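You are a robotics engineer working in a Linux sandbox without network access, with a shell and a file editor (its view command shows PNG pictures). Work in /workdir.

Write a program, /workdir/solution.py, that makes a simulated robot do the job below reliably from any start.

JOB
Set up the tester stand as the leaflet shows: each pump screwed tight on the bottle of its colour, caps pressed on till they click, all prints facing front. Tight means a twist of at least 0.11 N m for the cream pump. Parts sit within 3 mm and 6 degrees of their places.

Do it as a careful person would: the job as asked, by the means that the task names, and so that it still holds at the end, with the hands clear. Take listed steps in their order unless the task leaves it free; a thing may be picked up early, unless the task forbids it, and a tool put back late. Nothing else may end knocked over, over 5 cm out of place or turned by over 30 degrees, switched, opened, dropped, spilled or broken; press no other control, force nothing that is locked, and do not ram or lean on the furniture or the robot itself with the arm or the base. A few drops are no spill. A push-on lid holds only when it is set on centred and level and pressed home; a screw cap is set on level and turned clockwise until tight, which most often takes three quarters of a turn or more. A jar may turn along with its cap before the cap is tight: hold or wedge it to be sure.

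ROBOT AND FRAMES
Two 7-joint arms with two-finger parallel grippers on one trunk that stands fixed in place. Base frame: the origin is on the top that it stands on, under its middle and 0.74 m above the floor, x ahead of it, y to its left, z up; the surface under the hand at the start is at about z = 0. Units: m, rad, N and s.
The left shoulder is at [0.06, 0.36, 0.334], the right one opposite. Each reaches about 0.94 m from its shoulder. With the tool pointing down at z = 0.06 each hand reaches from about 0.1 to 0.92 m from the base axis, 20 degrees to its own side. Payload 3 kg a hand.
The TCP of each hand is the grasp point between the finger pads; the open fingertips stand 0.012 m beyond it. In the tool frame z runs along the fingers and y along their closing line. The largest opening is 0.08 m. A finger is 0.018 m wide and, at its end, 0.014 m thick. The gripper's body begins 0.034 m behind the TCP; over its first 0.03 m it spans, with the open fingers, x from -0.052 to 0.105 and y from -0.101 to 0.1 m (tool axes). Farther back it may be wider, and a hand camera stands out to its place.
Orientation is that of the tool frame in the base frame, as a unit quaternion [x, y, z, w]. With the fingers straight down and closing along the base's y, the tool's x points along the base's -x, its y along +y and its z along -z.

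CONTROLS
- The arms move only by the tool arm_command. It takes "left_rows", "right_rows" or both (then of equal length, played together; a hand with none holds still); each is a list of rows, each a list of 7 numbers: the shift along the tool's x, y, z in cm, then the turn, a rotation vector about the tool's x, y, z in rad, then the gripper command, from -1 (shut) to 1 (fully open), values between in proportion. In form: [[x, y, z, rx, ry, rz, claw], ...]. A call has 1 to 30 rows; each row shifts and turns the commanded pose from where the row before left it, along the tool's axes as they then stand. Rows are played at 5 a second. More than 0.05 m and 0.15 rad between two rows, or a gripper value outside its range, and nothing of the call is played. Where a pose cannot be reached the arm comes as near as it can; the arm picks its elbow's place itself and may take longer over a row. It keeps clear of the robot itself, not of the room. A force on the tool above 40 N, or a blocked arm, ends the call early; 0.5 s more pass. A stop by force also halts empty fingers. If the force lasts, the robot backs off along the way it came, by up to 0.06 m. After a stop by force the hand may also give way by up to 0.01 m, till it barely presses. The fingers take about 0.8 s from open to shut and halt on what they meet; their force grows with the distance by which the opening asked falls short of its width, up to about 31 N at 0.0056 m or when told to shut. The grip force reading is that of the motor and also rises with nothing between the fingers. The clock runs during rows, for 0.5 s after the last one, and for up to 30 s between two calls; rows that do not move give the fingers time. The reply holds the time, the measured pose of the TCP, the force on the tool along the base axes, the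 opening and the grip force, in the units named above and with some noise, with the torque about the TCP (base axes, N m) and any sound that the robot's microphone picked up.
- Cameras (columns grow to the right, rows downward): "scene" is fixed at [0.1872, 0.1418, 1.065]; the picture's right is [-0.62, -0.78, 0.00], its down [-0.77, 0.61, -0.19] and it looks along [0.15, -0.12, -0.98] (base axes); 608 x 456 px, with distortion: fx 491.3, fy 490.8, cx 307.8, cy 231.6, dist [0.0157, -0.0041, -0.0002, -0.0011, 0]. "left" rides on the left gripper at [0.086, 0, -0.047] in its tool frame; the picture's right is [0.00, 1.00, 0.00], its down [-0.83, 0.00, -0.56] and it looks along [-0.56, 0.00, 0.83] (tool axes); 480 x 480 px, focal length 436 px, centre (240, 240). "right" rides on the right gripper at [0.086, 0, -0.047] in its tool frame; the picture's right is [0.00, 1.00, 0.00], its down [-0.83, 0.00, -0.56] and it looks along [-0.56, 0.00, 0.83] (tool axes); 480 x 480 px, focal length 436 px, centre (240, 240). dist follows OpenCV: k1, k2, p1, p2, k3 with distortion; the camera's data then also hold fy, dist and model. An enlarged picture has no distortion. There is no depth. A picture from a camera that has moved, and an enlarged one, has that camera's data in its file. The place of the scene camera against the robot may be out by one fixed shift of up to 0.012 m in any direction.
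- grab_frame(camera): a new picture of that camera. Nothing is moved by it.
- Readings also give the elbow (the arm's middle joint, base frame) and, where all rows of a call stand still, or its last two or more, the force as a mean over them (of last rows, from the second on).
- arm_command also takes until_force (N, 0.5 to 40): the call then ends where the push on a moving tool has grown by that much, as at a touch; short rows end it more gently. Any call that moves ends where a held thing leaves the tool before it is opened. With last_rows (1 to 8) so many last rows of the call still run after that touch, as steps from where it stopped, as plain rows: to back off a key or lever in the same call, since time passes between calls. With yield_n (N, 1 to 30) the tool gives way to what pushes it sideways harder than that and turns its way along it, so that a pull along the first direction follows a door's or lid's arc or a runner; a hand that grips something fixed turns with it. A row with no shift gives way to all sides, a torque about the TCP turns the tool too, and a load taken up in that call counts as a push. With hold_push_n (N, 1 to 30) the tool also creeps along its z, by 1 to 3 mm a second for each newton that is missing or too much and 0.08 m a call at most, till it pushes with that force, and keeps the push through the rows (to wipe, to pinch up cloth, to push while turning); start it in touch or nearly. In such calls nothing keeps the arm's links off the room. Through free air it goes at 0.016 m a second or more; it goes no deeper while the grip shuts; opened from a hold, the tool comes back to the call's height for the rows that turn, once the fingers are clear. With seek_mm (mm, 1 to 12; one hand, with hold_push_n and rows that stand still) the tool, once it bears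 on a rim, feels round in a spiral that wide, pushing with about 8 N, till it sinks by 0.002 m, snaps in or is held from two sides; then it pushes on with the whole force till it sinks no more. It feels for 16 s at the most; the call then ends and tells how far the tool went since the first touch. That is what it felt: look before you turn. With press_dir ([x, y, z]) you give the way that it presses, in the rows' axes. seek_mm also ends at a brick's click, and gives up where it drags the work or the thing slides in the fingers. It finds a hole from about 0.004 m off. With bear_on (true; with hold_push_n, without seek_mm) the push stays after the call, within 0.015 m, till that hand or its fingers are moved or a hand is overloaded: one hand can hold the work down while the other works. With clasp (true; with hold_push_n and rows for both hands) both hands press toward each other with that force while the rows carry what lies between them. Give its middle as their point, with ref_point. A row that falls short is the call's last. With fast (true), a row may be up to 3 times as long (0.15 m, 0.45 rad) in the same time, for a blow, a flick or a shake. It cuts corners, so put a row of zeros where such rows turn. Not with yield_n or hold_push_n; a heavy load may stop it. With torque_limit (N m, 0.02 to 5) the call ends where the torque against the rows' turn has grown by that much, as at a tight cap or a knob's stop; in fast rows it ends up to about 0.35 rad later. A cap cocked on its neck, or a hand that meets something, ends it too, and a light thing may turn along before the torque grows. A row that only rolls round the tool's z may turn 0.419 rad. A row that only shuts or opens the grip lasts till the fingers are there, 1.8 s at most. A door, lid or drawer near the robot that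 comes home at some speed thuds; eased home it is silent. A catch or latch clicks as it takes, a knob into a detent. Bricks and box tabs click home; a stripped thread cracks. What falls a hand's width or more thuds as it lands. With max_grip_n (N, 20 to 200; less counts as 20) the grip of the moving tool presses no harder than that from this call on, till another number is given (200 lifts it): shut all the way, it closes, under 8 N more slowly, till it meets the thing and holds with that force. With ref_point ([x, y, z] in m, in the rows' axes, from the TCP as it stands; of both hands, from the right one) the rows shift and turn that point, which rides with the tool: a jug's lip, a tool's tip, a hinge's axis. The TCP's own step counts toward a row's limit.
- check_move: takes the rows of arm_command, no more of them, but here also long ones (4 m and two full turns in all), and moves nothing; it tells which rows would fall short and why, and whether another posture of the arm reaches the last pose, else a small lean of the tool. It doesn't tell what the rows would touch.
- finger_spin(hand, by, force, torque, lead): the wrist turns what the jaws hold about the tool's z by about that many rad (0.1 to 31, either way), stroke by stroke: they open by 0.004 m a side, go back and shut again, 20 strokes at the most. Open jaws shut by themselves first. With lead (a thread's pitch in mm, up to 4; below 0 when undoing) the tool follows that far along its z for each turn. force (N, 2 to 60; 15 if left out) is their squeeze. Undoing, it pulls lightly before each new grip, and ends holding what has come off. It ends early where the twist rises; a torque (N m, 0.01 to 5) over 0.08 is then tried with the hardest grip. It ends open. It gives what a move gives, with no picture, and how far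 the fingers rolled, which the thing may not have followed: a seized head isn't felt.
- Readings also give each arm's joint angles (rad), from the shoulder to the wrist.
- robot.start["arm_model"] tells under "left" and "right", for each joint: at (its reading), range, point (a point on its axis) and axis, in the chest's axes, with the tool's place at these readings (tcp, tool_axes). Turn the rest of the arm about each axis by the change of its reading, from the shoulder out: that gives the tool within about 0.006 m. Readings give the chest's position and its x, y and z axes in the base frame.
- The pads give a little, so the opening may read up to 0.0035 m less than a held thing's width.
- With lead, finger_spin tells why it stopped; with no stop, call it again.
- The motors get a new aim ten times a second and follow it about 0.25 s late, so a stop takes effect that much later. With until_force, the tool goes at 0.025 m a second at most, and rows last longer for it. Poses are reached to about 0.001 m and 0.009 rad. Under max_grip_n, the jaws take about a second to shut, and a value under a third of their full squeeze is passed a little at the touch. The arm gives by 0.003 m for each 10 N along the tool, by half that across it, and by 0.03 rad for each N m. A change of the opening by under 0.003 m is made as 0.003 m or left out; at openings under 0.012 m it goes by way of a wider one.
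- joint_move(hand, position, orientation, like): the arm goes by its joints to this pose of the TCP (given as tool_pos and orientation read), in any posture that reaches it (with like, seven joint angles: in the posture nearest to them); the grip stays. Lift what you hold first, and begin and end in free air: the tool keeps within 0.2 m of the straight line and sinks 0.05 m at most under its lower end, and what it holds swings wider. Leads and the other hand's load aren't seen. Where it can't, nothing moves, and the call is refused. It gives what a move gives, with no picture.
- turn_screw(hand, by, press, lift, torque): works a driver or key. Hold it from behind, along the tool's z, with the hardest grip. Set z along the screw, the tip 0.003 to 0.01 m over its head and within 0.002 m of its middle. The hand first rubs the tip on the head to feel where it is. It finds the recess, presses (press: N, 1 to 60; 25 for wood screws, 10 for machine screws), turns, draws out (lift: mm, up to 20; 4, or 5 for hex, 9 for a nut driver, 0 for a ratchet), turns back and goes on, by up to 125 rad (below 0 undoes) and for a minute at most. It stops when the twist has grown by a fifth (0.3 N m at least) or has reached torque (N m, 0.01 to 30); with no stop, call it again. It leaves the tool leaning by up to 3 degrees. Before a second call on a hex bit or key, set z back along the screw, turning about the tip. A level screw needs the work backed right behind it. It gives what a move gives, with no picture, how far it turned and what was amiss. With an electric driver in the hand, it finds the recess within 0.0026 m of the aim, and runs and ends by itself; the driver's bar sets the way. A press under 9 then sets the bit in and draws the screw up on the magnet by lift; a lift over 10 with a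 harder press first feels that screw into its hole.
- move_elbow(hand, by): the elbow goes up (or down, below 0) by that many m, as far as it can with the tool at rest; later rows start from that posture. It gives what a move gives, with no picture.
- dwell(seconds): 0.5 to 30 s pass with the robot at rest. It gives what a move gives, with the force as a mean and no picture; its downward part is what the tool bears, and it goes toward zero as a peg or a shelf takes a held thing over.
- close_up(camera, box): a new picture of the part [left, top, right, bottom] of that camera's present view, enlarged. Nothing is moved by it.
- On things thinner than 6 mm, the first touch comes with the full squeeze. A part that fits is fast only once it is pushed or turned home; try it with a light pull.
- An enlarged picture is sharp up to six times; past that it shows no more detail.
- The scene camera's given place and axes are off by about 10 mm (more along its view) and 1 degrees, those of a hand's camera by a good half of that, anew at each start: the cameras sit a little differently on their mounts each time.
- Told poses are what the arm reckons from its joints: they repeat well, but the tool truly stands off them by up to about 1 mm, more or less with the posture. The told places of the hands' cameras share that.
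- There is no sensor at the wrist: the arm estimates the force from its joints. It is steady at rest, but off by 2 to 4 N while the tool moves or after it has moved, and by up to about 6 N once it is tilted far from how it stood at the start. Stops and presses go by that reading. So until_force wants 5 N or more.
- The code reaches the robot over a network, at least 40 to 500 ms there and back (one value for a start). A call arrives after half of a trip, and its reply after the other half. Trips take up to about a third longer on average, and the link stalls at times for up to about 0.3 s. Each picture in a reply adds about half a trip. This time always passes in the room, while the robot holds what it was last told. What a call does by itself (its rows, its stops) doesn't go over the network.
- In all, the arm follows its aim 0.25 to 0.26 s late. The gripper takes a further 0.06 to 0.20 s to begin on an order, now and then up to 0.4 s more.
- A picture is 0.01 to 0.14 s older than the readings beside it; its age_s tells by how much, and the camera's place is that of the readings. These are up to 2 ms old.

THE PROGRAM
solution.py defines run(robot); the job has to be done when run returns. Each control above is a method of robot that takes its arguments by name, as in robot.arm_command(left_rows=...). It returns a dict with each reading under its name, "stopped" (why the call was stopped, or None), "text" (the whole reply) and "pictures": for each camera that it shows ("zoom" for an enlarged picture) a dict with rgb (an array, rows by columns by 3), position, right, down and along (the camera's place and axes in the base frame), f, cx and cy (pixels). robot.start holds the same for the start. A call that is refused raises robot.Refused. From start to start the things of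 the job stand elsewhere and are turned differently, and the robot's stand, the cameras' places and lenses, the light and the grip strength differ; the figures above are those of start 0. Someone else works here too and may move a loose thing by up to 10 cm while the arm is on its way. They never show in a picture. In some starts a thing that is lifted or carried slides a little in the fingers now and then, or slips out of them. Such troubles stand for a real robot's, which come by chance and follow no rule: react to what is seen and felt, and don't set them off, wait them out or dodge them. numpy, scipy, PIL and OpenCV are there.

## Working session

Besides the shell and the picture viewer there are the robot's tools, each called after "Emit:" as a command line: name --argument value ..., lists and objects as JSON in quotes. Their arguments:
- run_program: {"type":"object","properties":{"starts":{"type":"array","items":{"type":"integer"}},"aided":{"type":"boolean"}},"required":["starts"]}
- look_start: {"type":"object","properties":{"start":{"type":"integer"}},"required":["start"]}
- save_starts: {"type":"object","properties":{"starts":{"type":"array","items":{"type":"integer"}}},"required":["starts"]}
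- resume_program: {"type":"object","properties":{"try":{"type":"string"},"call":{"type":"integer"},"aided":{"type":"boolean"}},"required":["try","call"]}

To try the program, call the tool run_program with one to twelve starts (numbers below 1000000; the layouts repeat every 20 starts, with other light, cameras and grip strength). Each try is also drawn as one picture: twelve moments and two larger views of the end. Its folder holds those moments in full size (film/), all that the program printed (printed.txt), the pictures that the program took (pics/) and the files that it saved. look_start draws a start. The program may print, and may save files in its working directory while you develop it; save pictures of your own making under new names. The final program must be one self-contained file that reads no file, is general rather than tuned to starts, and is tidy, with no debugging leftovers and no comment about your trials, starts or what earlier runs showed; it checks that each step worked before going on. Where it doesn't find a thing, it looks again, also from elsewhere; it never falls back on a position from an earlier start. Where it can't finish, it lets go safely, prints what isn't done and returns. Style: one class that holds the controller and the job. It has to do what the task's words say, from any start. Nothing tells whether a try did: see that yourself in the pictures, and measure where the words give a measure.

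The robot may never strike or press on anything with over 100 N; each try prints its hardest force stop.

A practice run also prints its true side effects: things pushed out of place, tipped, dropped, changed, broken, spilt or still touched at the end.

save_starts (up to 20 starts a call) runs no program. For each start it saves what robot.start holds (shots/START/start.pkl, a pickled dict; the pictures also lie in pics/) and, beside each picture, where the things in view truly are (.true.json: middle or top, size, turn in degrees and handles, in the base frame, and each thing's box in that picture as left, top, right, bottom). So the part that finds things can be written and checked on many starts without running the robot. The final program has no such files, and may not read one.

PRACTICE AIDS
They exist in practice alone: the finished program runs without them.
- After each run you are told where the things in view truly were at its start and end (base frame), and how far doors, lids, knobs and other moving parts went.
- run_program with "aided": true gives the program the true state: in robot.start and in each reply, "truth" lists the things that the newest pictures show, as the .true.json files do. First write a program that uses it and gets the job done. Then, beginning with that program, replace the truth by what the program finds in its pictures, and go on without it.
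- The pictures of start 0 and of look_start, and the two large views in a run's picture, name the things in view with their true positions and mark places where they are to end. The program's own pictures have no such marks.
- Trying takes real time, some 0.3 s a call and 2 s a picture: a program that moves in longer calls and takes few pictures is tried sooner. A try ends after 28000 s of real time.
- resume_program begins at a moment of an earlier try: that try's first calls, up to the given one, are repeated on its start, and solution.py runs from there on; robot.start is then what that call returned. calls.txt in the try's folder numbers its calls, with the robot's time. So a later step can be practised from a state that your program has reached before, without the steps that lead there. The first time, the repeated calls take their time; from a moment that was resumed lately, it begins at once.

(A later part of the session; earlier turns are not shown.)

```bash
cd /workdir && cat src/20_robot.py
```

```text
class Setback(Exception):
    """A step did not work out; it may be tried again."""


class NoWay(Setback):
    """No plan was found; nothing has moved."""


class TesterStandJob:
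    """The controller of both arms and the job."""

    def __init__(self, robot):
        self.robot = robot
        self.readings = robot.start
        self.arms = {hand: self.model_arm(hand) for hand in HANDS}
        self.fixtures = np.vstack([POLE] + [np.column_stack([arm.centres, arm.radii + 0.022])[arm.links == 0]
                                            for arm in self.arms.values()])
        self.mount = {camera: np.eye(4) for camera in (*HANDS, "scene")}
        self.table_colour = {}
        self.random = np.random.default_rng(1)
        self.things = {}
        for kind, colour in (("stand", "slate"), ("room", None), ("leaflet", None), ("rest", "wood"),
                             ("rack", "wood"), ("card", "teal"), ("block", "yellow")):
            self.add_thing(kind, kind, colour)
        for colour in COLOURS:
            self.add_thing(f"{colour} bottle", "bottle", colour)
            self.add_thing(f"{colour} pump", "pump", colour)
        for number in (1, 2, 3):
            self.add_thing(f"cap {number}", "cap", "white")
        self.stand = self.things["stand"]
        self.active, self.clicked = None, False
        self.floor = TALLEST  # the arms keep above it while it is not known where things stand

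    def add_thing(self, name, kind, colour):
        self.things[name] = Record(name=name, kind=kind, colour=colour, shape=SHAPES[kind],
                                   pose=None, last_seen=None, seat=None, stage=0, votes=None)

    # The arms' geometry

    def model_arm(self, hand):
        """An arm's joints at the start, and balls round its links with 15 mm to spare."""
        start = self.robot.start
        model = start["arm_model"][hand]
        chest = shift(*start["chest position"])
        points, axes = apply(chest, np.array(model["point"])), unit(np.array(model["axis"]))
        tool = chest @ frame(model["tcp"], turn_of(np.array(model["tool_axes"]).T))
        shoulder, _, upper, elbow, wrist, _, flange = points
        back, up = unit(axes[4] * (axes[4] @ (elbow - wrist))), -tool[:3, 2]
        bulge = unit(np.cross(up, flange - wrist)) * -np.sign(shoulder[1])
        balls = [(0, shoulder * [1, 1, z], 0.072) for z in (0.25, 0.45, 0.68)]
        balls += [(0, shoulder * [1, 1, 0] - [back_by, 0, -0.01], 0.09) for back_by in (0.015, 0.07)]
        balls += [(1, shoulder + axes[1] * side, 0.07) for side in (-0.06, 0.06)]
        balls += [(2, shoulder + (upper - shoulder) * part, 0.062) for part in (0.3, 0.55, 0.8)]
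        balls += [(3, elbow + axes[3] * side, 0.062) for side in (-0.055, 0.055)]
        balls += [(4, wrist + back * way, 0.062) for way in (0.3, 0.23)]
        balls += [(5, wrist + back * way + bulge * out, 0.045)
                  for way, out in ((0.17, 0.04), (0.115, 0.07), (0.06, 0.08), (0, 0.08))]
        balls += [(6, wrist + bulge * 0.01, 0.058)]
        balls += [(6, flange + up * way, 0.05) for way in (0.1, 0.145)]
        return Record(hand=hand, zero=np.array(model["at"]), limits=np.array(model["range"]),
                      points=points, axes=axes, tool=tool, base=shoulder * [1, 1, 0],
                      links=np.array([ball[0] for ball in balls]),
                      centres=np.array([ball[1] for ball in balls]),
                      radii=np.array([ball[2] for ball in balls]) + 0.015,
                      opening=OPEN, load=None, grasp=None, firm_grasp=None, held_width=0.0, park=None,
                      above=None, origin=None, visited=[], shunned=[], refused=[])

    @staticmethod
    def link_poses(arm, postures):
        """How each link has moved since the start."""
        poses = [np.broadcast_to(np.eye(4), postures.shape[:-1] + (4, 4))]
        for point, axis, angles in zip(arm.points, arm.axes, np.moveaxis(postures - arm.zero, -1, 0)):
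            joint = poses[0].copy()
            joint[..., :3, :3] = about(axis, angles)
            joint[..., :3, 3] = point - joint[..., :3, :3] @ point
            poses.append(poses[-1] @ joint)
        return np.stack(poses, -3)

    def tool_at(self, arm, postures):
        return self.link_poses(arm, postures)[..., 7, :, :] @ arm.tool

    @staticmethod
    def postures_for(arm, pose):
        """The postures that reach a tool pose, for many angles of the last joint."""
        axes, points = arm.axes, arm.points
        last = np.arange(*arm.limits[6], 0.04) - arm.zero[6]
        whole, back = pose[:3, :3] @ arm.tool[:3, :3].T, about(axes[6], -last)
        turn = whole @ back
        offset = turned(whole, points[6] - back @ points[6] - arm.tool[:3, 3]) + pose[:3, 3]
        span = length(turn @ points[4] + offset - points[0])
        fore, upper = points[4] - points[3], points[0] - points[3]
        cosine = (fore @ fore + upper @ upper - span ** 2) / (2 * length(fore) * length(upper))
        shoulder = turned(undone(turn), points[0] - offset) - points[4]
        middle, found = arm.limits.mean(1), []
        for elbow_sign, wrist_sign in product((1, -1), repeat=2):
            bend = angle_about(axes[3], fore, upper) + elbow_sign * np.arccos(np.clip(cosine, -1, 1))
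            elbow = about(axes[3], bend)
            *wrist, exists = two_angles(axes[4], axes[5], shoulder,
                                        turned(undone(elbow), upper) - fore, wrist_sign)
            rest = turn @ undone(elbow @ about(axes[4], wrist[0]) @ about(axes[5], wrist[1]))
            for sign in (1, -1):
                *swing, _ = two_angles(axes[0], axes[1], axes[2], rest @ axes[2], sign)
                twist = undone(about(axes[0], swing[0]) @ about(axes[1], swing[1])) @ rest
                angles = [*swing, angle_about(axes[2], axes[1], twist @ axes[1]), bend, *wrist, last]
                postures = (np.stack(angles, -1) + arm.zero - middle + np.pi) % (2 * np.pi) - np.pi + middle
                inside = (postures > arm.limits[:, 0] + 0.115) & (postures < arm.limits[:, 1] - 0.115)
                found.append(postures[exists & (abs(cosine) < 0.985) & inside.all(1)])
        return np.concatenate(found)

    @staticmethod
    def hand_balls(opening, load=None, grasp=None):
        """Balls round the fingers, the hand and its load, in the tool frame."""
        half = opening / MM / 2
        parts = [grid(xs, (-half - out, half + out), zs, radius) for xs, out, zs, radius in (
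            ((-3, 3), 6, (6, -2), 6), ([0], 9.5, [-12], 9.5), ((0,), 14, [-25], 13))] + [HAND]
        for low, high in load.shape.boxes / MM if load else ():
            radius = max(6, min(high - low) / 2)
            balls = grid(*(np.linspace(a + radius * 0.7, b - radius * 0.7, int((b - a) / radius / 2.5) + 2)
                           for a, b in zip(low, high)), radius)
            parts.append(np.column_stack([apply(inverse(grasp), balls[:, :3]), balls[:, 3]]))
        return np.concatenate(parts)

    def arm_balls(self, arm, postures, carried):
        """Centres and radii of an arm's balls and of those that its tool carries."""
        links = self.link_poses(arm, postures)
        own = links[..., arm.links, :, :]
        centres = np.concatenate([turned(own[..., :3, :3], arm.centres) + own[..., :3, 3],
                                  apply(links[..., 7, :, :] @ arm.tool, carried[:, :3])], -2)
        return centres, np.append(arm.radii, carried[:, 3])

    def carried_by(self, arm):
        return self.hand_balls(self.width(arm), arm.load, arm.grasp)

    def other(self, arm):
        return self.arms[HANDS[1 - HANDS.index(arm.hand)]]

    # Clearance

    def room_gaps(self, centres, radii, skip=(), floor=-1.0, within=0.06):
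        """How far each ball stays off the things and above a floor; at most within."""
        points = centres.reshape(-1, 3)
        radii = np.broadcast_to(radii, centres.shape[:-1]).ravel()
        gaps = np.minimum(points[:, 2] - radii - floor, within)
        held = [arm.load for arm in self.arms.values()]
        for thing in self.things.values():
            if thing.pose is None or any(thing is spared for spared in (*skip, *held)):
                continue
            local, boxes = (points - thing.pose[:3, 3]) @ thing.pose[:3, :3], thing.shape.boxes
            if thing.shape.round:
                local = np.column_stack([length(local[:, :2]), 0 * radii, local[:, 2]])
            outside = np.maximum(boxes[:, 0].min(0) - local, local - boxes[:, 1].max(0)).max(1)
            near = np.flatnonzero(outside - radii < within)
            local = local[near, None]
            apart = length(np.maximum(np.maximum(boxes[:, 0] - local, local - boxes[:, 1]), 0))
            gaps[near] = np.minimum(gaps[near], apart.min(1, initial=1) - radii[near])
        return gaps.reshape(centres.shape[:-1])

    def hand_gaps(self, poses, carried, skip=()):
        """The least gaps of the hand in some poses: to the room, and to the zone round the
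        robot's fixed parts in which the arm tends to hold back."""
        centres = apply(poses, carried[:, :3])
        apart = (cdist(centres.reshape(-1, 3), self.fixtures[:, :3]) - self.fixtures[:, 3]).min(1)
        return (self.room_gaps(centres, carried[:, 3], skip, self.floor).min(),
                (apart.reshape(len(poses), -1) - carried[:, 3]).min())

    def clearance(self, arm, postures, carried, skip=(), partner=None):
        """The least gap of each posture to the room and the robot. partner is the other
        arm's posture, if not its present one."""
        other = self.other(arm)
        centres, radii = self.arm_balls(arm, postures, carried)
        links = np.append(arm.links, np.full(len(carried), 7))
        moving, outer, inner = links >= 2, links >= 5, links <= 2
        moved = centres[:, moving]
        gaps = self.room_gaps(moved, radii[moving], skip, self.floor).min(1)
        fixed, sizes = self.arm_balls(other, self.posture(other) if partner is None else partner,
                                      self.carried_by(other))
        boom = np.linspace(POLE[-1, :3], self.robot.start["pictures"]["scene"]["position"], 6)
        fixed = np.vstack([fixed, POLE[:, :3], boom])
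        sizes = np.concatenate([sizes + 0.007, POLE[:, 3], np.full(len(boom), 0.08)])
        points = moved.reshape(-1, 3)
        near = (np.maximum(points.min(0) - fixed, fixed - points.max(0)).max(1) - sizes) < 0.13
        apart = (cdist(points, fixed[near]) - sizes[near]).min(1, initial=1)
        gaps = np.minimum(gaps, (apart.reshape(len(postures), -1) - radii[moving]).min(1))
        for first, second, spare in ((outer, inner, 0.01), (links == 7, (links == 4) | (links == 3), 0.0)):
            apart = length(centres[:, first, None] - centres[:, None, second])
            gaps = np.minimum(gaps, (apart - radii[first, None] - radii[second]).min((1, 2)) + spare)
        return gaps

    # Readings and plain moves

    def call(self, control, **arguments):
        """Calls the robot, and keeps track of what the hands hold."""
        reply = getattr(self.robot, control)(**arguments)
        if "left_tool_pos" in reply:
            self.readings = reply
        self.clicked |= "snap" in (reply.get("heard") or "")
        for arm in self.arms.values():
            if arm.load:
                thing = arm.load
                thing.pose = self.tool(arm) @ inverse(arm.grasp)
                if "left the tool" in (reply.get("stopped") or "") or self.width(arm) < 0.9 * arm.held_width - 0.002:
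                    arm.load = None
                    self.lose(thing)
                    raise Setback(f"the {thing.name} slipped out of the fingers")
        if "passed its limit" in (reply.get("stopped") or ""):
            raise Setback("a hand met something hard")
        return reply

    def lose(self, thing):
        """Forgets a thing's pose, but not where to look for it."""
        if thing.pose is not None:
            thing.last_seen = self.middle(thing) * [1, 1, 0]
        thing.pose, thing.stage = None, 0

    def tool(self, arm):
        return frame(self.readings[f"{arm.hand}_tool_pos"],
                     Rotation.from_quat(self.readings[f"{arm.hand}_orientation"]).as_rotvec())

    def posture(self, arm):
        return np.array(self.readings[f"{arm.hand}_joint angles"])

    def width(self, arm):
        return self.readings[f"{arm.hand}_gripper_width"]

    def play(self, arm, steps, **options):
        """Plays rows of a shift (m) and a turn, in the tool's axes."""
        claw = float(np.clip(2 * arm.opening / OPEN - 1, -1, 1))
        rows = [[*map(float, np.multiply(step, [100] * 3 + [1] * 3)), claw] for step in steps]
        for first in range(0, len(rows), 30):
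            reply = self.call("arm_command", **{f"{arm.hand}_rows": rows[first:first + 30]}, **options)
            if reply["stopped"]:
                break
        return reply

    def steps_to(self, arm, pose, stride):
        start = self.tool(arm)
        way, turn = pose[:3, 3] - start[:3, 3], turn_of(inverse(start) @ pose)
        count = int(max(length(way) / stride, length(turn) / 0.12)) + 1
        return [np.append(way @ (start @ spin(*turn * index / count))[:3, :3], turn) / count
                for index in range(count)]

    def glide(self, arm, pose, stride=0.02, touch=None):
        """Moves the tool in a straight line; with touch, till it meets that force.
        Tells whether it was stopped."""
        options = {"until_force": touch} if touch else {}
        return bool(self.play(arm, self.steps_to(arm, pose, stride) + [np.zeros(6)], **options)["stopped"])

    def settle(self, arm, pose, point=np.zeros(3)):
        """Moves to a pose close by, till a point of the tool frame is right where it belongs."""
        for tries in range(4):
            miss = length(apply(pose, point[None]) - apply(self.tool(arm), point[None]))[0]
            if miss < (0.0006 if tries < 3 else 0.003):
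                return
            self.glide(arm, pose)
        arm.shunned.append(self.posture(arm))
        raise Setback(f"the {arm.hand} arm falls {miss / MM:.0f} mm short of its aim")

    def set_fingers(self, arm, opening):
        arm.opening = opening
        self.play(arm, [np.zeros(6)])

    def rise(self, arm, height):
        self.glide(arm, shift(z=height) @ self.tool(arm))

    # Planning

    def strain(self, arm, postures):
        """How awkward postures are: near their limits, twisted, leaning far back, far from the
        present one, or like one that led to trouble."""
        room = np.minimum(postures - arm.limits[:, 0], arm.limits[:, 1] - postures)
        return (1.5 * np.exp(-room / 0.15).sum(-1) + 0.25 * postures[:, 2] ** 2 + 0.15 * postures[:, 4] ** 2
                + 5 * np.maximum(-1.15 - postures[:, 1], 0) + 0.15 * abs(postures - self.posture(arm)) @ [1, 1, 1, 1, 1, 1, 0.4]
                + sum(4 * np.exp(-length(postures - other) ** 2) for other in arm.shunned))

    def best_posture(self, arm, poses, carried, skip=(), partner=None, extra=None):
        """The least awkward posture at the first pose from which the arm follows the others
        clear of everything, as (cost, posture). extra adds to the cost of postures."""
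        tracks = []
        for pose in poses:
            postures = self.postures_for(arm, pose)
            if not len(postures):
                return None
            if tracks:
                apart = cdist(tracks[-1], postures)
                keep = apart.min(1) < 0.65
                tracks = [track[keep] for track in tracks]
                postures = postures[apart.argmin(1)[keep]]
            tracks.append(postures)
        costs = np.mean([self.strain(arm, track) for track in tracks], 0) + (extra(tracks[0]) if extra else 0)
        costs += 4 * np.maximum(length(np.diff(tracks, axis=0)) - 0.2, 0).sum(0)
        order = np.argsort(costs)
        for batch in (order[:16:2], order[16::4][:24]):
            if not len(batch):
                break
            gaps = self.clearance(arm, tracks[0][batch], carried, skip, partner)
            fits = gaps > 0.008
            total = costs[batch] + 30 * np.maximum(0.03 - gaps, 0)
            for track in tracks[1:]:
                gaps = self.clearance(arm, track[batch], self.hand_balls(OPEN)[-5:-1], skip, partner)
                fits &= gaps > 0.002
                total += 30 * np.maximum(0.02 - gaps, 0)
            if fits.any():
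                best = np.where(fits, total, np.inf).argmin()
                return total[best], tracks[0][batch[best]]
        return None

    def passable(self, arm, ends, margin):
        """A test for postures on a route: they keep a margin, which tapers to what the route's
        ends have, and hold a bottle about as upright as those do."""
        carried = self.carried_by(arm)
        margins = self.clearance(arm, ends, carried)

        def lean(postures):
            bottle = arm.load and arm.load.kind == "bottle"
            return (self.tool_at(arm, postures) @ inverse(arm.grasp))[:, 2, 2] if bottle else np.ones(len(postures))

        def test(postures):
            need = np.minimum(margin, (margins + 3 * margin * abs(postures[:, None] - ends) @ LEVERS).min(1))
            return (self.clearance(arm, postures, carried) > need - 0.003) & (lean(postures) > lean(ends).min() - 0.25)

        return test

    @staticmethod
    def advance(arm, start, goal, passable):
        """The posture up to which a move by the joints gets on its way to the goal."""
        line = np.linspace(start, goal, int(abs(goal - start) @ LEVERS / 0.03) + 3)
        for first in range(1, len(line), 12):
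            blocked = np.flatnonzero(~passable(line[first:first + 12]))
            if len(blocked):
                goal = line[max(0, first + blocked[0] - 3)]
                break
        legs = np.array([(start, goal), (goal, start)])
        return start if any(length(legs - leg).max(1).min() < 0.4 for leg in arm.refused) else goal

    def waypoints(self, arm, start, goal, scatter):
        """Postures to steer for between two others: likely ones, then scattered ones. These do
        not lean far back, as the robot would then pick another place for the elbow."""
        found = arm.visited[-12:]
        for end in (start, goal):
            pose = self.tool_at(arm, end)
            inward = unit((arm.base - pose[:3, 3]) * [1, 1, 0])
            for up, back in ((0.07, 0), (0.16, 0), (0.1, 0.12), (0.1, -0.12), (0.28, 0)):
                postures = self.postures_for(arm, shift(*up * UP + back * inward) @ pose)
                if len(postures):
                    found.append(postures[length(postures - end).argmin()])
        for blend in np.linspace(start, goal, 5):
            for shoulder, elbow in ((-0.3, 2.2), (-0.7, 2.4), (-1.2, 2.3), (0.0, 1.7)):
                found.append([blend[0] + blend[2], shoulder, 0, elbow, 0, np.pi - elbow - shoulder, blend[6]])
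        found = np.array(sorted(found, key=lambda posture: length(posture - start) + length(posture - goal)))
        strays = found[self.random.integers(len(found), size=scatter)] + self.random.normal(0, 0.6, (scatter, 7))
        strays[:, 1] = np.clip(strays[:, 1], -0.85, 1.1)
        return np.clip(np.vstack([goal, found, strays]), arm.limits[:, 0] + 0.12, arm.limits[:, 1] - 0.12)

    def way_out(self, arm, end, passable):
        """Branches of short moves that lead from a route's end toward more room."""
        branches = [[end]]
        for _ in range(6):
            tip = branches[-1][-1]
            near = np.clip(tip + self.random.normal(0, 0.04 / LEVERS, (40, 7)), *(arm.limits + [0.12, -0.12]).T)
            gaps = self.clearance(arm, np.vstack([tip, near]), self.carried_by(arm))
            best = near[gaps[1:].argmax()]
            if gaps[0] < min(0.04, gaps.max()) and self.advance(arm, tip, best, passable) is best:
                branches.append(branches[-1] + [best])
            if gaps[0] > 0.04:
                break
        return branches

    def route(self, arm, goal):
        """Postures that lead to the goal clear of everything. Two trees of moves grow from its
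        ends till they meet; then the corners are cut."""
        start = self.posture(arm)
        for margin, scatter in ((0.025, 80), (0.014, 200), (0.008, 500)):
            passable = self.passable(arm, np.array([start, goal]), margin)
            if self.advance(arm, start, goal, passable) is goal:
                return [goal]
            trees = [self.way_out(arm, end, passable) for end in (start, goal)]
            for count, target in enumerate(self.waypoints(arm, start, goal, scatter)):
                branches = {}
                for side in (count % 2, 1 - count % 2):
                    nearest = min(trees[side], key=lambda branch: abs(branch[-1] - target) @ LEVERS)
                    aim, target = target, self.advance(arm, nearest[-1], target, passable)
                    branches[side] = nearest + [target]
                    if length(target - nearest[-1]) > 0.1:
                        trees[side].append(branches[side])
                if target is aim:
                    path, found = branches[0][:-1] + branches[1][::-1], []
                    while len(path) > 1:
                        path = path[next((index for index in range(len(path) - 1, 1, -1)
                                          if self.advance(arm, path[0], path[index], passable) is path[index]), 1):]
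                        found.append(path[0])
                    return found
        arm.shunned.append(goal)
        raise NoWay(f"the {arm.hand} arm finds no clear way")

    def swing(self, arm, goal, depth=0):
        """One leg of a route, in pieces that stay near a straight line; tells whether the robot
        took it as asked. With a load, a piece that it refuses may still pass in halves."""
        start = self.posture(arm)
        poses = self.tool_at(arm, np.linspace(start, goal, 9))
        places = poses[:, :3, 3]
        if depth > 2 or (length(places - np.linspace(places[0], places[-1], 9)).max() < 0.15
                         and places[:, 2].min() > min(places[[0, -1], 2]) - 0.035):
            try:
                reply = self.call("joint_move", hand=arm.hand, position=places[-1].tolist(),
                                  orientation=Rotation.from_matrix(poses[-1, :3, :3]).as_quat().tolist(),
                                  like=goal.tolist())
                if reply["stopped"]:
                    arm.refused.append(np.array([start, goal]))
                    raise Setback(f"the {arm.hand} arm was stopped on its way: {reply['stopped']}")
                asked, reached = self.arm_balls(arm, np.array([goal, self.posture(arm)]), HAND)[0]
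                return length(asked - reached).max() < 0.05
            except self.robot.Refused:
                if depth > 2 or not arm.load:
                    return False
        return self.swing(arm, (start + goal) / 2, depth + 1) and self.swing(arm, goal, depth + 1)

    def travel(self, arm, goal):
        """Brings an arm to a posture, by another route where a leg is refused."""
        for _ in range(4):
            for posture in self.route(arm, goal) if abs(goal - self.posture(arm)).max() > 0.02 else ():
                arm.above = None
                arm.visited.append(self.posture(arm))
                if not self.swing(arm, posture):
                    arm.refused.append(np.array([self.posture(arm), posture]))
                    break
            else:
                arm.above = self.tool(arm)
                return
        arm.shunned.append(goal)
        raise NoWay(f"the {arm.hand} arm's moves are refused")

    def parking(self, arm):
        """A posture out of the other arm's way: swung out to its own side, or else folded."""
        if arm.park is None:
            postures = np.array([(swing, shoulder, 0, elbow, 0, np.pi - elbow - shoulder, 0)
                                 for swing, shoulder, elbow in ((-1.6, -0.55, 2.4), (0, -1.15, 2.35),
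                                                                (0.3, -1.15, 2.35), (-1.6, -1.15, 2.35))])
            gaps = self.clearance(arm, postures, self.hand_balls(OPEN), partner=postures[0])
            arm.park = postures[np.minimum(gaps, 0.045).argmax()]
        return arm.park

    def take_turn(self, arm, posture):
        """Gets the other arm out of the way and brings this one to a posture."""
        other, self.active = self.other(arm), arm
        if not other.load and abs(self.parking(other) - self.posture(other)).max() > 0.15:
            self.travel(other, self.parking(other))
        self.travel(arm, posture)
```

Emit:
run_program --starts '[2060,2063,2069,2072,2079,2061]'

```text
start 2060: the program ran to its end; ended at 1594 s after 737 calls; force stops 1, the hardest at 40 N; side effects: none; picture: runs/031_start2060/film.png
truly, at the start (base frame, m): hand cream bottle middle [0.435, 0.359, 0.048], turned -31.0 degrees; hand cream bottle middle [0.445, 0.474, 0.048], turned -103.0 degrees; hand cream bottle middle [0.31, 0.375, 0.048], turned -45.0 degrees; poster card middle [0.547, 0.353, 0.098], turned -96.0 degrees; price block middle [0.153, 0.182, 0.013], turned -5.0 degrees; cream pump middle [0.462, -0.121, 0.064], turned -111.0 degrees; dust cap middle [0.177, -0.104, 0.015], turned -109.0 degrees; cream pump middle [0.5, -0.018, 0.064], turned -111.0 degrees; dust cap middle [0.269, -0.129, 0.015], turned -70.0 degrees; cream pump middle [0.481, -0.07, 0.064], turned -111.0 degrees; dust cap middle [0.251, -0.294, 0.015], turned -144.0 degrees; leaflet middle [0.684, 0.1, 0.273], turned -90.0 degrees; card rest middle [0.547, 0.353, 0.016], turned -96.0 degrees; pump rack middle [0.481, -0.07, 0.037], turned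 -111.0 degrees
truly, at the end (base frame, m): hand cream bottle middle [0.36, 0.185, 0.06], turned -89.0 degrees; hand cream bottle middle [0.36, 0.1, 0.06], turned -89.0 degrees; hand cream bottle middle [0.36, 0.015, 0.06], turned -90.0 degrees; poster card middle [0.42, 0.1, 0.102], turned -90.0 degrees; price block middle [0.306, 0.1, 0.025], turned -90.0 degrees; cream pump middle [0.36, 0.185, 0.084], turned 71.0 degrees; dust cap middle [0.36, 0.1, 0.126], turned -73.0 degrees; cream pump middle [0.36, 0.1, 0.084], turned 87.0 degrees; dust cap middle [0.36, 0.185, 0.126], turned -177.0 degrees; cream pump middle [0.36, 0.015, 0.084], turned 51.0 degrees; dust cap middle [0.36, 0.015, 0.126], turned -99.0 degrees
Setback: a hand met something hard.
Setback: the cap 1 is no longer where it was seen.
Setback: the cap 1 was not found.
Setback: the cap 1 was not found.
Setback: the cap 1 does not sit in its place.
The tester stand is set up.

start 2063: the program ran to its end; ended at 1145 s after 578 calls; force stops 0; side effects: none; picture: runs/031_start2063/film.png
truly, at the start (base frame, m): hand cream bottle middle [0.45, 0.506, 0.048], turned -73.0 degrees; hand cream bottle middle [0.208, 0.6, 0.048], turned -14.0 degrees; hand cream bottle middle [0.355, 0.432, 0.048], turned -34.0 degrees; poster card middle [0.524, 0.437, 0.098], turned -91.0 degrees; price block middle [0.093, 0.089, 0.013], turned -21.0 degrees; cream pump middle [0.487, -0.112, 0.064], turned -81.0 degrees; dust cap middle [0.347, -0.036, 0.015], turned 171.0 degrees; cream pump middle [0.47, -0.004, 0.064], turned -81.0 degrees; dust cap middle [0.339, -0.083, 0.015], turned -102.0 degrees; cream pump middle [0.478, -0.058, 0.064], turned -81.0 degrees; dust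 cap middle [0.214, -0.049, 0.015], turned 159.0 degrees; leaflet middle [0.684, 0.2, 0.273], turned -90.0 degrees; pump rack middle [0.478, -0.058, 0.037], turned -81.0 degrees; card rest middle [0.524, 0.437, 0.016], turned -91.0 degrees
truly, at the end (base frame, m): hand cream bottle middle [0.36, 0.285, 0.06], turned -90.0 degrees; hand cream bottle middle [0.361, 0.2, 0.06], turned -90.0 degrees; hand cream bottle middle [0.36, 0.115, 0.06], turned -90.0 degrees; poster card middle [0.42, 0.2, 0.102], turned -90.0 degrees; price block middle [0.306, 0.199, 0.025], turned -90.0 degrees; cream pump middle [0.36, 0.285, 0.084], turned 143.0 degrees; dust cap middle [0.361, 0.2, 0.126], turned -172.0 degrees; cream pump middle [0.361, 0.2, 0.084], turned 147.0 degrees; dust cap middle [0.36, 0.115, 0.126], turned -86.0 degrees; cream pump middle [0.36, 0.115, 0.084], turned 122.0 degrees; dust cap middle [0.36, 0.285, 0.126], turned 161.0 degrees
Setback: the green bottle slipped out of the fingers.
Setback: the orange bottle slipped out of the fingers.
The tester stand is set up.

start 2069: the program ran to its end; ended at 2176 s after 991 calls; force stops 0; side effects: none; picture: runs/031_start2069/film.png
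truly, at the start (base frame, m): hand cream bottle middle [0.07, 0.128, 0.048], turned 119.0 degrees; hand cream bottle middle [-0.038, 0.16, 0.048], turned -78.0 degrees; hand cream bottle middle [0.08, -0.09, 0.048], turned 145.0 degrees; poster card middle [0.213, 0.187, 0.098], turned -28.0 degrees; price block middle [0.451, -0.023, 0.013], turned 136.0 degrees; cream pump middle [0.603, -0.277, 0.064], turned -11.0 degrees; dust cap middle [0.387, -0.286, 0.015], turned -65.0 degrees; cream pump middle [0.495, -0.256, 0.064], turned -11.0 degrees; dust cap middle [0.416, -0.366, 0.015], turned -40.0 degrees; cream pump middle [0.549, -0.267, 0.064], turned -11.0 degrees; dust cap middle [0.49, -0.46, 0.015], turned -42.0 degrees; leaflet middle [0.554, 0.13, 0.273], turned -45.0 degrees; pump rack middle [0.549, -0.267, 0.037], turned -11.0 degrees
truly, at the end (base frame, m): hand cream bottle middle [0.265, -0.039, 0.06], turned -44.0 degrees; hand cream bottle middle [0.325, -0.099, 0.06], turned -45.0 degrees; hand cream bottle middle [0.385, -0.158, 0.06], turned -45.0 degrees; poster card middle [0.213, 0.187, 0.098], turned -28.0 degrees; price block middle [0.315, -0.147, 0.033], turned -47.0 degrees; cream pump middle [0.265, -0.039, 0.084], turned -128.0 degrees; dust cap middle [0.265, -0.039, 0.126], turned -81.0 degrees; cream pump middle [0.325, -0.099, 0.084], turned 176.0 degrees; dust cap middle [0.325, -0.099, 0.126], turned 10.0 degrees; cream pump middle [0.385, -0.158, 0.084], turned -168.0 degrees; dust cap middle [0.385, -0.158, 0.126], turned 3.0 degrees
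Setback: the block slipped out of the fingers.
Setback: the block was not found.
Setback: the block was not found.
Setback: the block was not found.
Setback: the block was not found.
Setback: the block was not found.
Setback: the block was not found.
Setback: the block was not found.
Not done: the price block in its slot; the card in its slot.

start 2072: the program ran to its end; ended at 1125 s after 518 calls; force stops 0; side effects: none; picture: runs/031_start2072/film.png
truly, at the start (base frame, m): hand cream bottle middle [0.212, 0.134, 0.048], turned -42.0 degrees; hand cream bottle middle [0.418, 0.338, 0.048], turned -104.0 degrees; hand cream bottle middle [0.282, 0.06, 0.048], turned -146.0 degrees; poster card middle [0.508, 0.208, 0.098], turned -78.0 degrees; price block middle [0.208, -0.055, 0.013], turned 89.0 degrees; cream pump middle [0.464, -0.403, 0.064], turned -97.0 degrees; dust cap middle [0.261, -0.313, 0.015], turned -89.0 degrees; cream pump middle [0.477, -0.294, 0.064], turned -97.0 degrees; dust cap middle [0.212, -0.318, 0.015], turned -100.0 degrees; cream pump middle [0.47, -0.349, 0.064], turned -97.0 degrees; dust cap middle [0.359, -0.426, 0.015], turned -113.0 degrees; leaflet middle [0.684, -0.1, 0.273], turned -90.0 degrees; pump rack middle [0.47, -0.349, 0.037], turned -97.0 degrees; card rest middle [0.508, 0.208, 0.016], turned -78.0 degrees
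truly, at the end (base frame, m): hand cream bottle middle [0.36, -0.015, 0.06], turned -90.0 degrees; hand cream bottle middle [0.36, -0.1, 0.06], turned -90.0 degrees; hand cream bottle middle [0.36, -0.185, 0.06], turned -89.0 degrees; poster card middle [0.42, -0.1, 0.102], turned -90.0 degrees; price block middle [0.305, -0.1, 0.025], turned -90.0 degrees; cream pump middle [0.36, -0.015, 0.084], turned 117.0 degrees; dust cap middle [0.36, -0.185, 0.126], turned -118.0 degrees; cream pump middle [0.36, -0.1, 0.084], turned 121.0 degrees; dust cap middle [0.36, -0.1, 0.126], turned -156.0 degrees; cream pump middle [0.36, -0.185, 0.084], turned 111.0 degrees; dust cap middle [0.36, -0.015, 0.126], turned 12.0 degrees
The tester stand is set up.

start 2079: the program ran to its end; ended at 1354 s after 604 calls; force stops 0; side effects: none; picture: runs/031_start2079/film.png
truly, at the start (base frame, m): hand cream bottle middle [0.209, 0.321, 0.048], turned -67.0 degrees; hand cream bottle middle [0.377, 0.407, 0.048], turned -162.0 degrees; hand cream bottle middle [0.246, 0.051, 0.048], turned 101.0 degrees; poster card middle [0.479, 0.248, 0.098], turned -71.0 degrees; cream pump middle [0.437, -0.375, 0.064], turned -85.0 degrees; dust cap middle [0.191, -0.237, 0.015], turned -109.0 degrees; cream pump middle [0.427, -0.266, 0.064], turned -85.0 degrees; dust cap middle [0.283, -0.221, 0.015], turned 110.0 degrees; cream pump middle [0.432, -0.321, 0.064], turned -85.0 degrees; dust cap middle [0.32, -0.303, 0.015], turned 110.0 degrees; leaflet middle [0.678, -0.007, 0.273], turned -90.0 degrees; card rest middle [0.479, 0.248, 0.016], turned -71.0 degrees; pump rack middle [0.432, -0.321, 0.037], turned -85.0 degrees
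truly, at the end (base frame, m): hand cream bottle middle [0.36, 0.084, 0.06], turned -90.0 degrees; hand cream bottle middle [0.36, -0.001, 0.06], turned -90.0 degrees; hand cream bottle middle [0.361, -0.085, 0.06], turned -90.0 degrees; poster card middle [0.42, 0.0, 0.102], turned -90.0 degrees; price block middle [0.306, 0.0, 0.025], turned -90.0 degrees; cream pump middle [0.36, 0.084, 0.084], turned 177.0 degrees; dust cap middle [0.36, 0.084, 0.126], turned -120.0 degrees; cream pump middle [0.36, -0.001, 0.084], turned 164.0 degrees; dust cap middle [0.361, -0.085, 0.126], turned 125.0 degrees; cream pump middle [0.361, -0.085, 0.084], turned 115.0 degrees; dust cap middle [0.36, -0.001, 0.126], turned 94.0 degrees
Setback: the fingers did not close on the block.
Setback: the fingers did not close on the block.
Setback: the fingers did not close on the block.
The tester stand is set up.

start 2061: the program ran to its end; ended at 514 s after 238 calls; force stops 0; side effects: none; picture: runs/031_start2061/film.png
truly, at the start (base frame, m): hand cream bottle middle [0.248, 0.05, 0.048], turned -46.0 degrees; hand cream bottle middle [0.22, 0.168, 0.048], turned -124.0 degrees; hand cream bottle middle [0.32, 0.057, 0.048], turned -74.0 degrees; poster card middle [0.478, 0.057, 0.098], turned -122.0 degrees; price block middle [0.3, -0.382, 0.013], turned 6.0 degrees; cream pump middle [0.552, -0.479, 0.064], turned -71.0 degrees; dust cap middle [0.366, -0.499, 0.015], turned -60.0 degrees; cream pump middle [0.516, -0.375, 0.064], turned -71.0 degrees; dust cap middle [0.339, -0.556, 0.015], turned -98.0 degrees; cream pump middle [0.534, -0.427, 0.064], turned -71.0 degrees; leaflet middle [0.684, -0.2, 0.273], turned -90.0 degrees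; pump rack middle [0.534, -0.427, 0.037], turned -71.0 degrees; card rest middle [0.478, 0.057, 0.016], turned -122.0 degrees
truly, at the end (base frame, m): hand cream bottle middle [0.359, -0.115, 0.06], turned -90.0 degrees; hand cream bottle middle [0.36, -0.2, 0.06], turned -90.0 degrees; hand cream bottle middle [0.361, -0.285, 0.06], turned -90.0 degrees; poster card middle [0.478, 0.057, 0.098], turned -122.0 degrees; price block middle [0.429, -0.651, 0.013], turned -135.0 degrees; cream pump middle [0.552, -0.479, 0.064], turned -71.0 degrees; cream pump middle [0.516, -0.375, 0.064], turned -71.0 degrees; cream pump middle [0.534, -0.427, 0.064], turned -71.0 degrees
Setback: the block is no longer where it was seen.
Setback: the block slipped out of the fingers.
Setback: no arm can take the green pump to its place.
Setback: no arm can take the green pump to its place.
Setback: no arm can take the green pump to its place.
Setback: no arm can take the green pump to its place.
Setback: no arm can take the green pump to its place.
Setback: no arm can take the green pump to its place.
Setback: no arm can take the green pump to its place.
Setback: no arm can take the green pump to its place.
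Not done: the green pump on its bottle; the green pump screwed tight; the pink pump on its bottle; the pink pump screwed tight; the orange pump on its bottle; the orange pump screwed tight; a cap on the green pump; the green pump's cap pressed home; a cap on the pink pump; the pink pump's cap pressed home; a cap on the orange pump; the orange pump's cap pressed home; the price block in its slot; the card in its slot.
```

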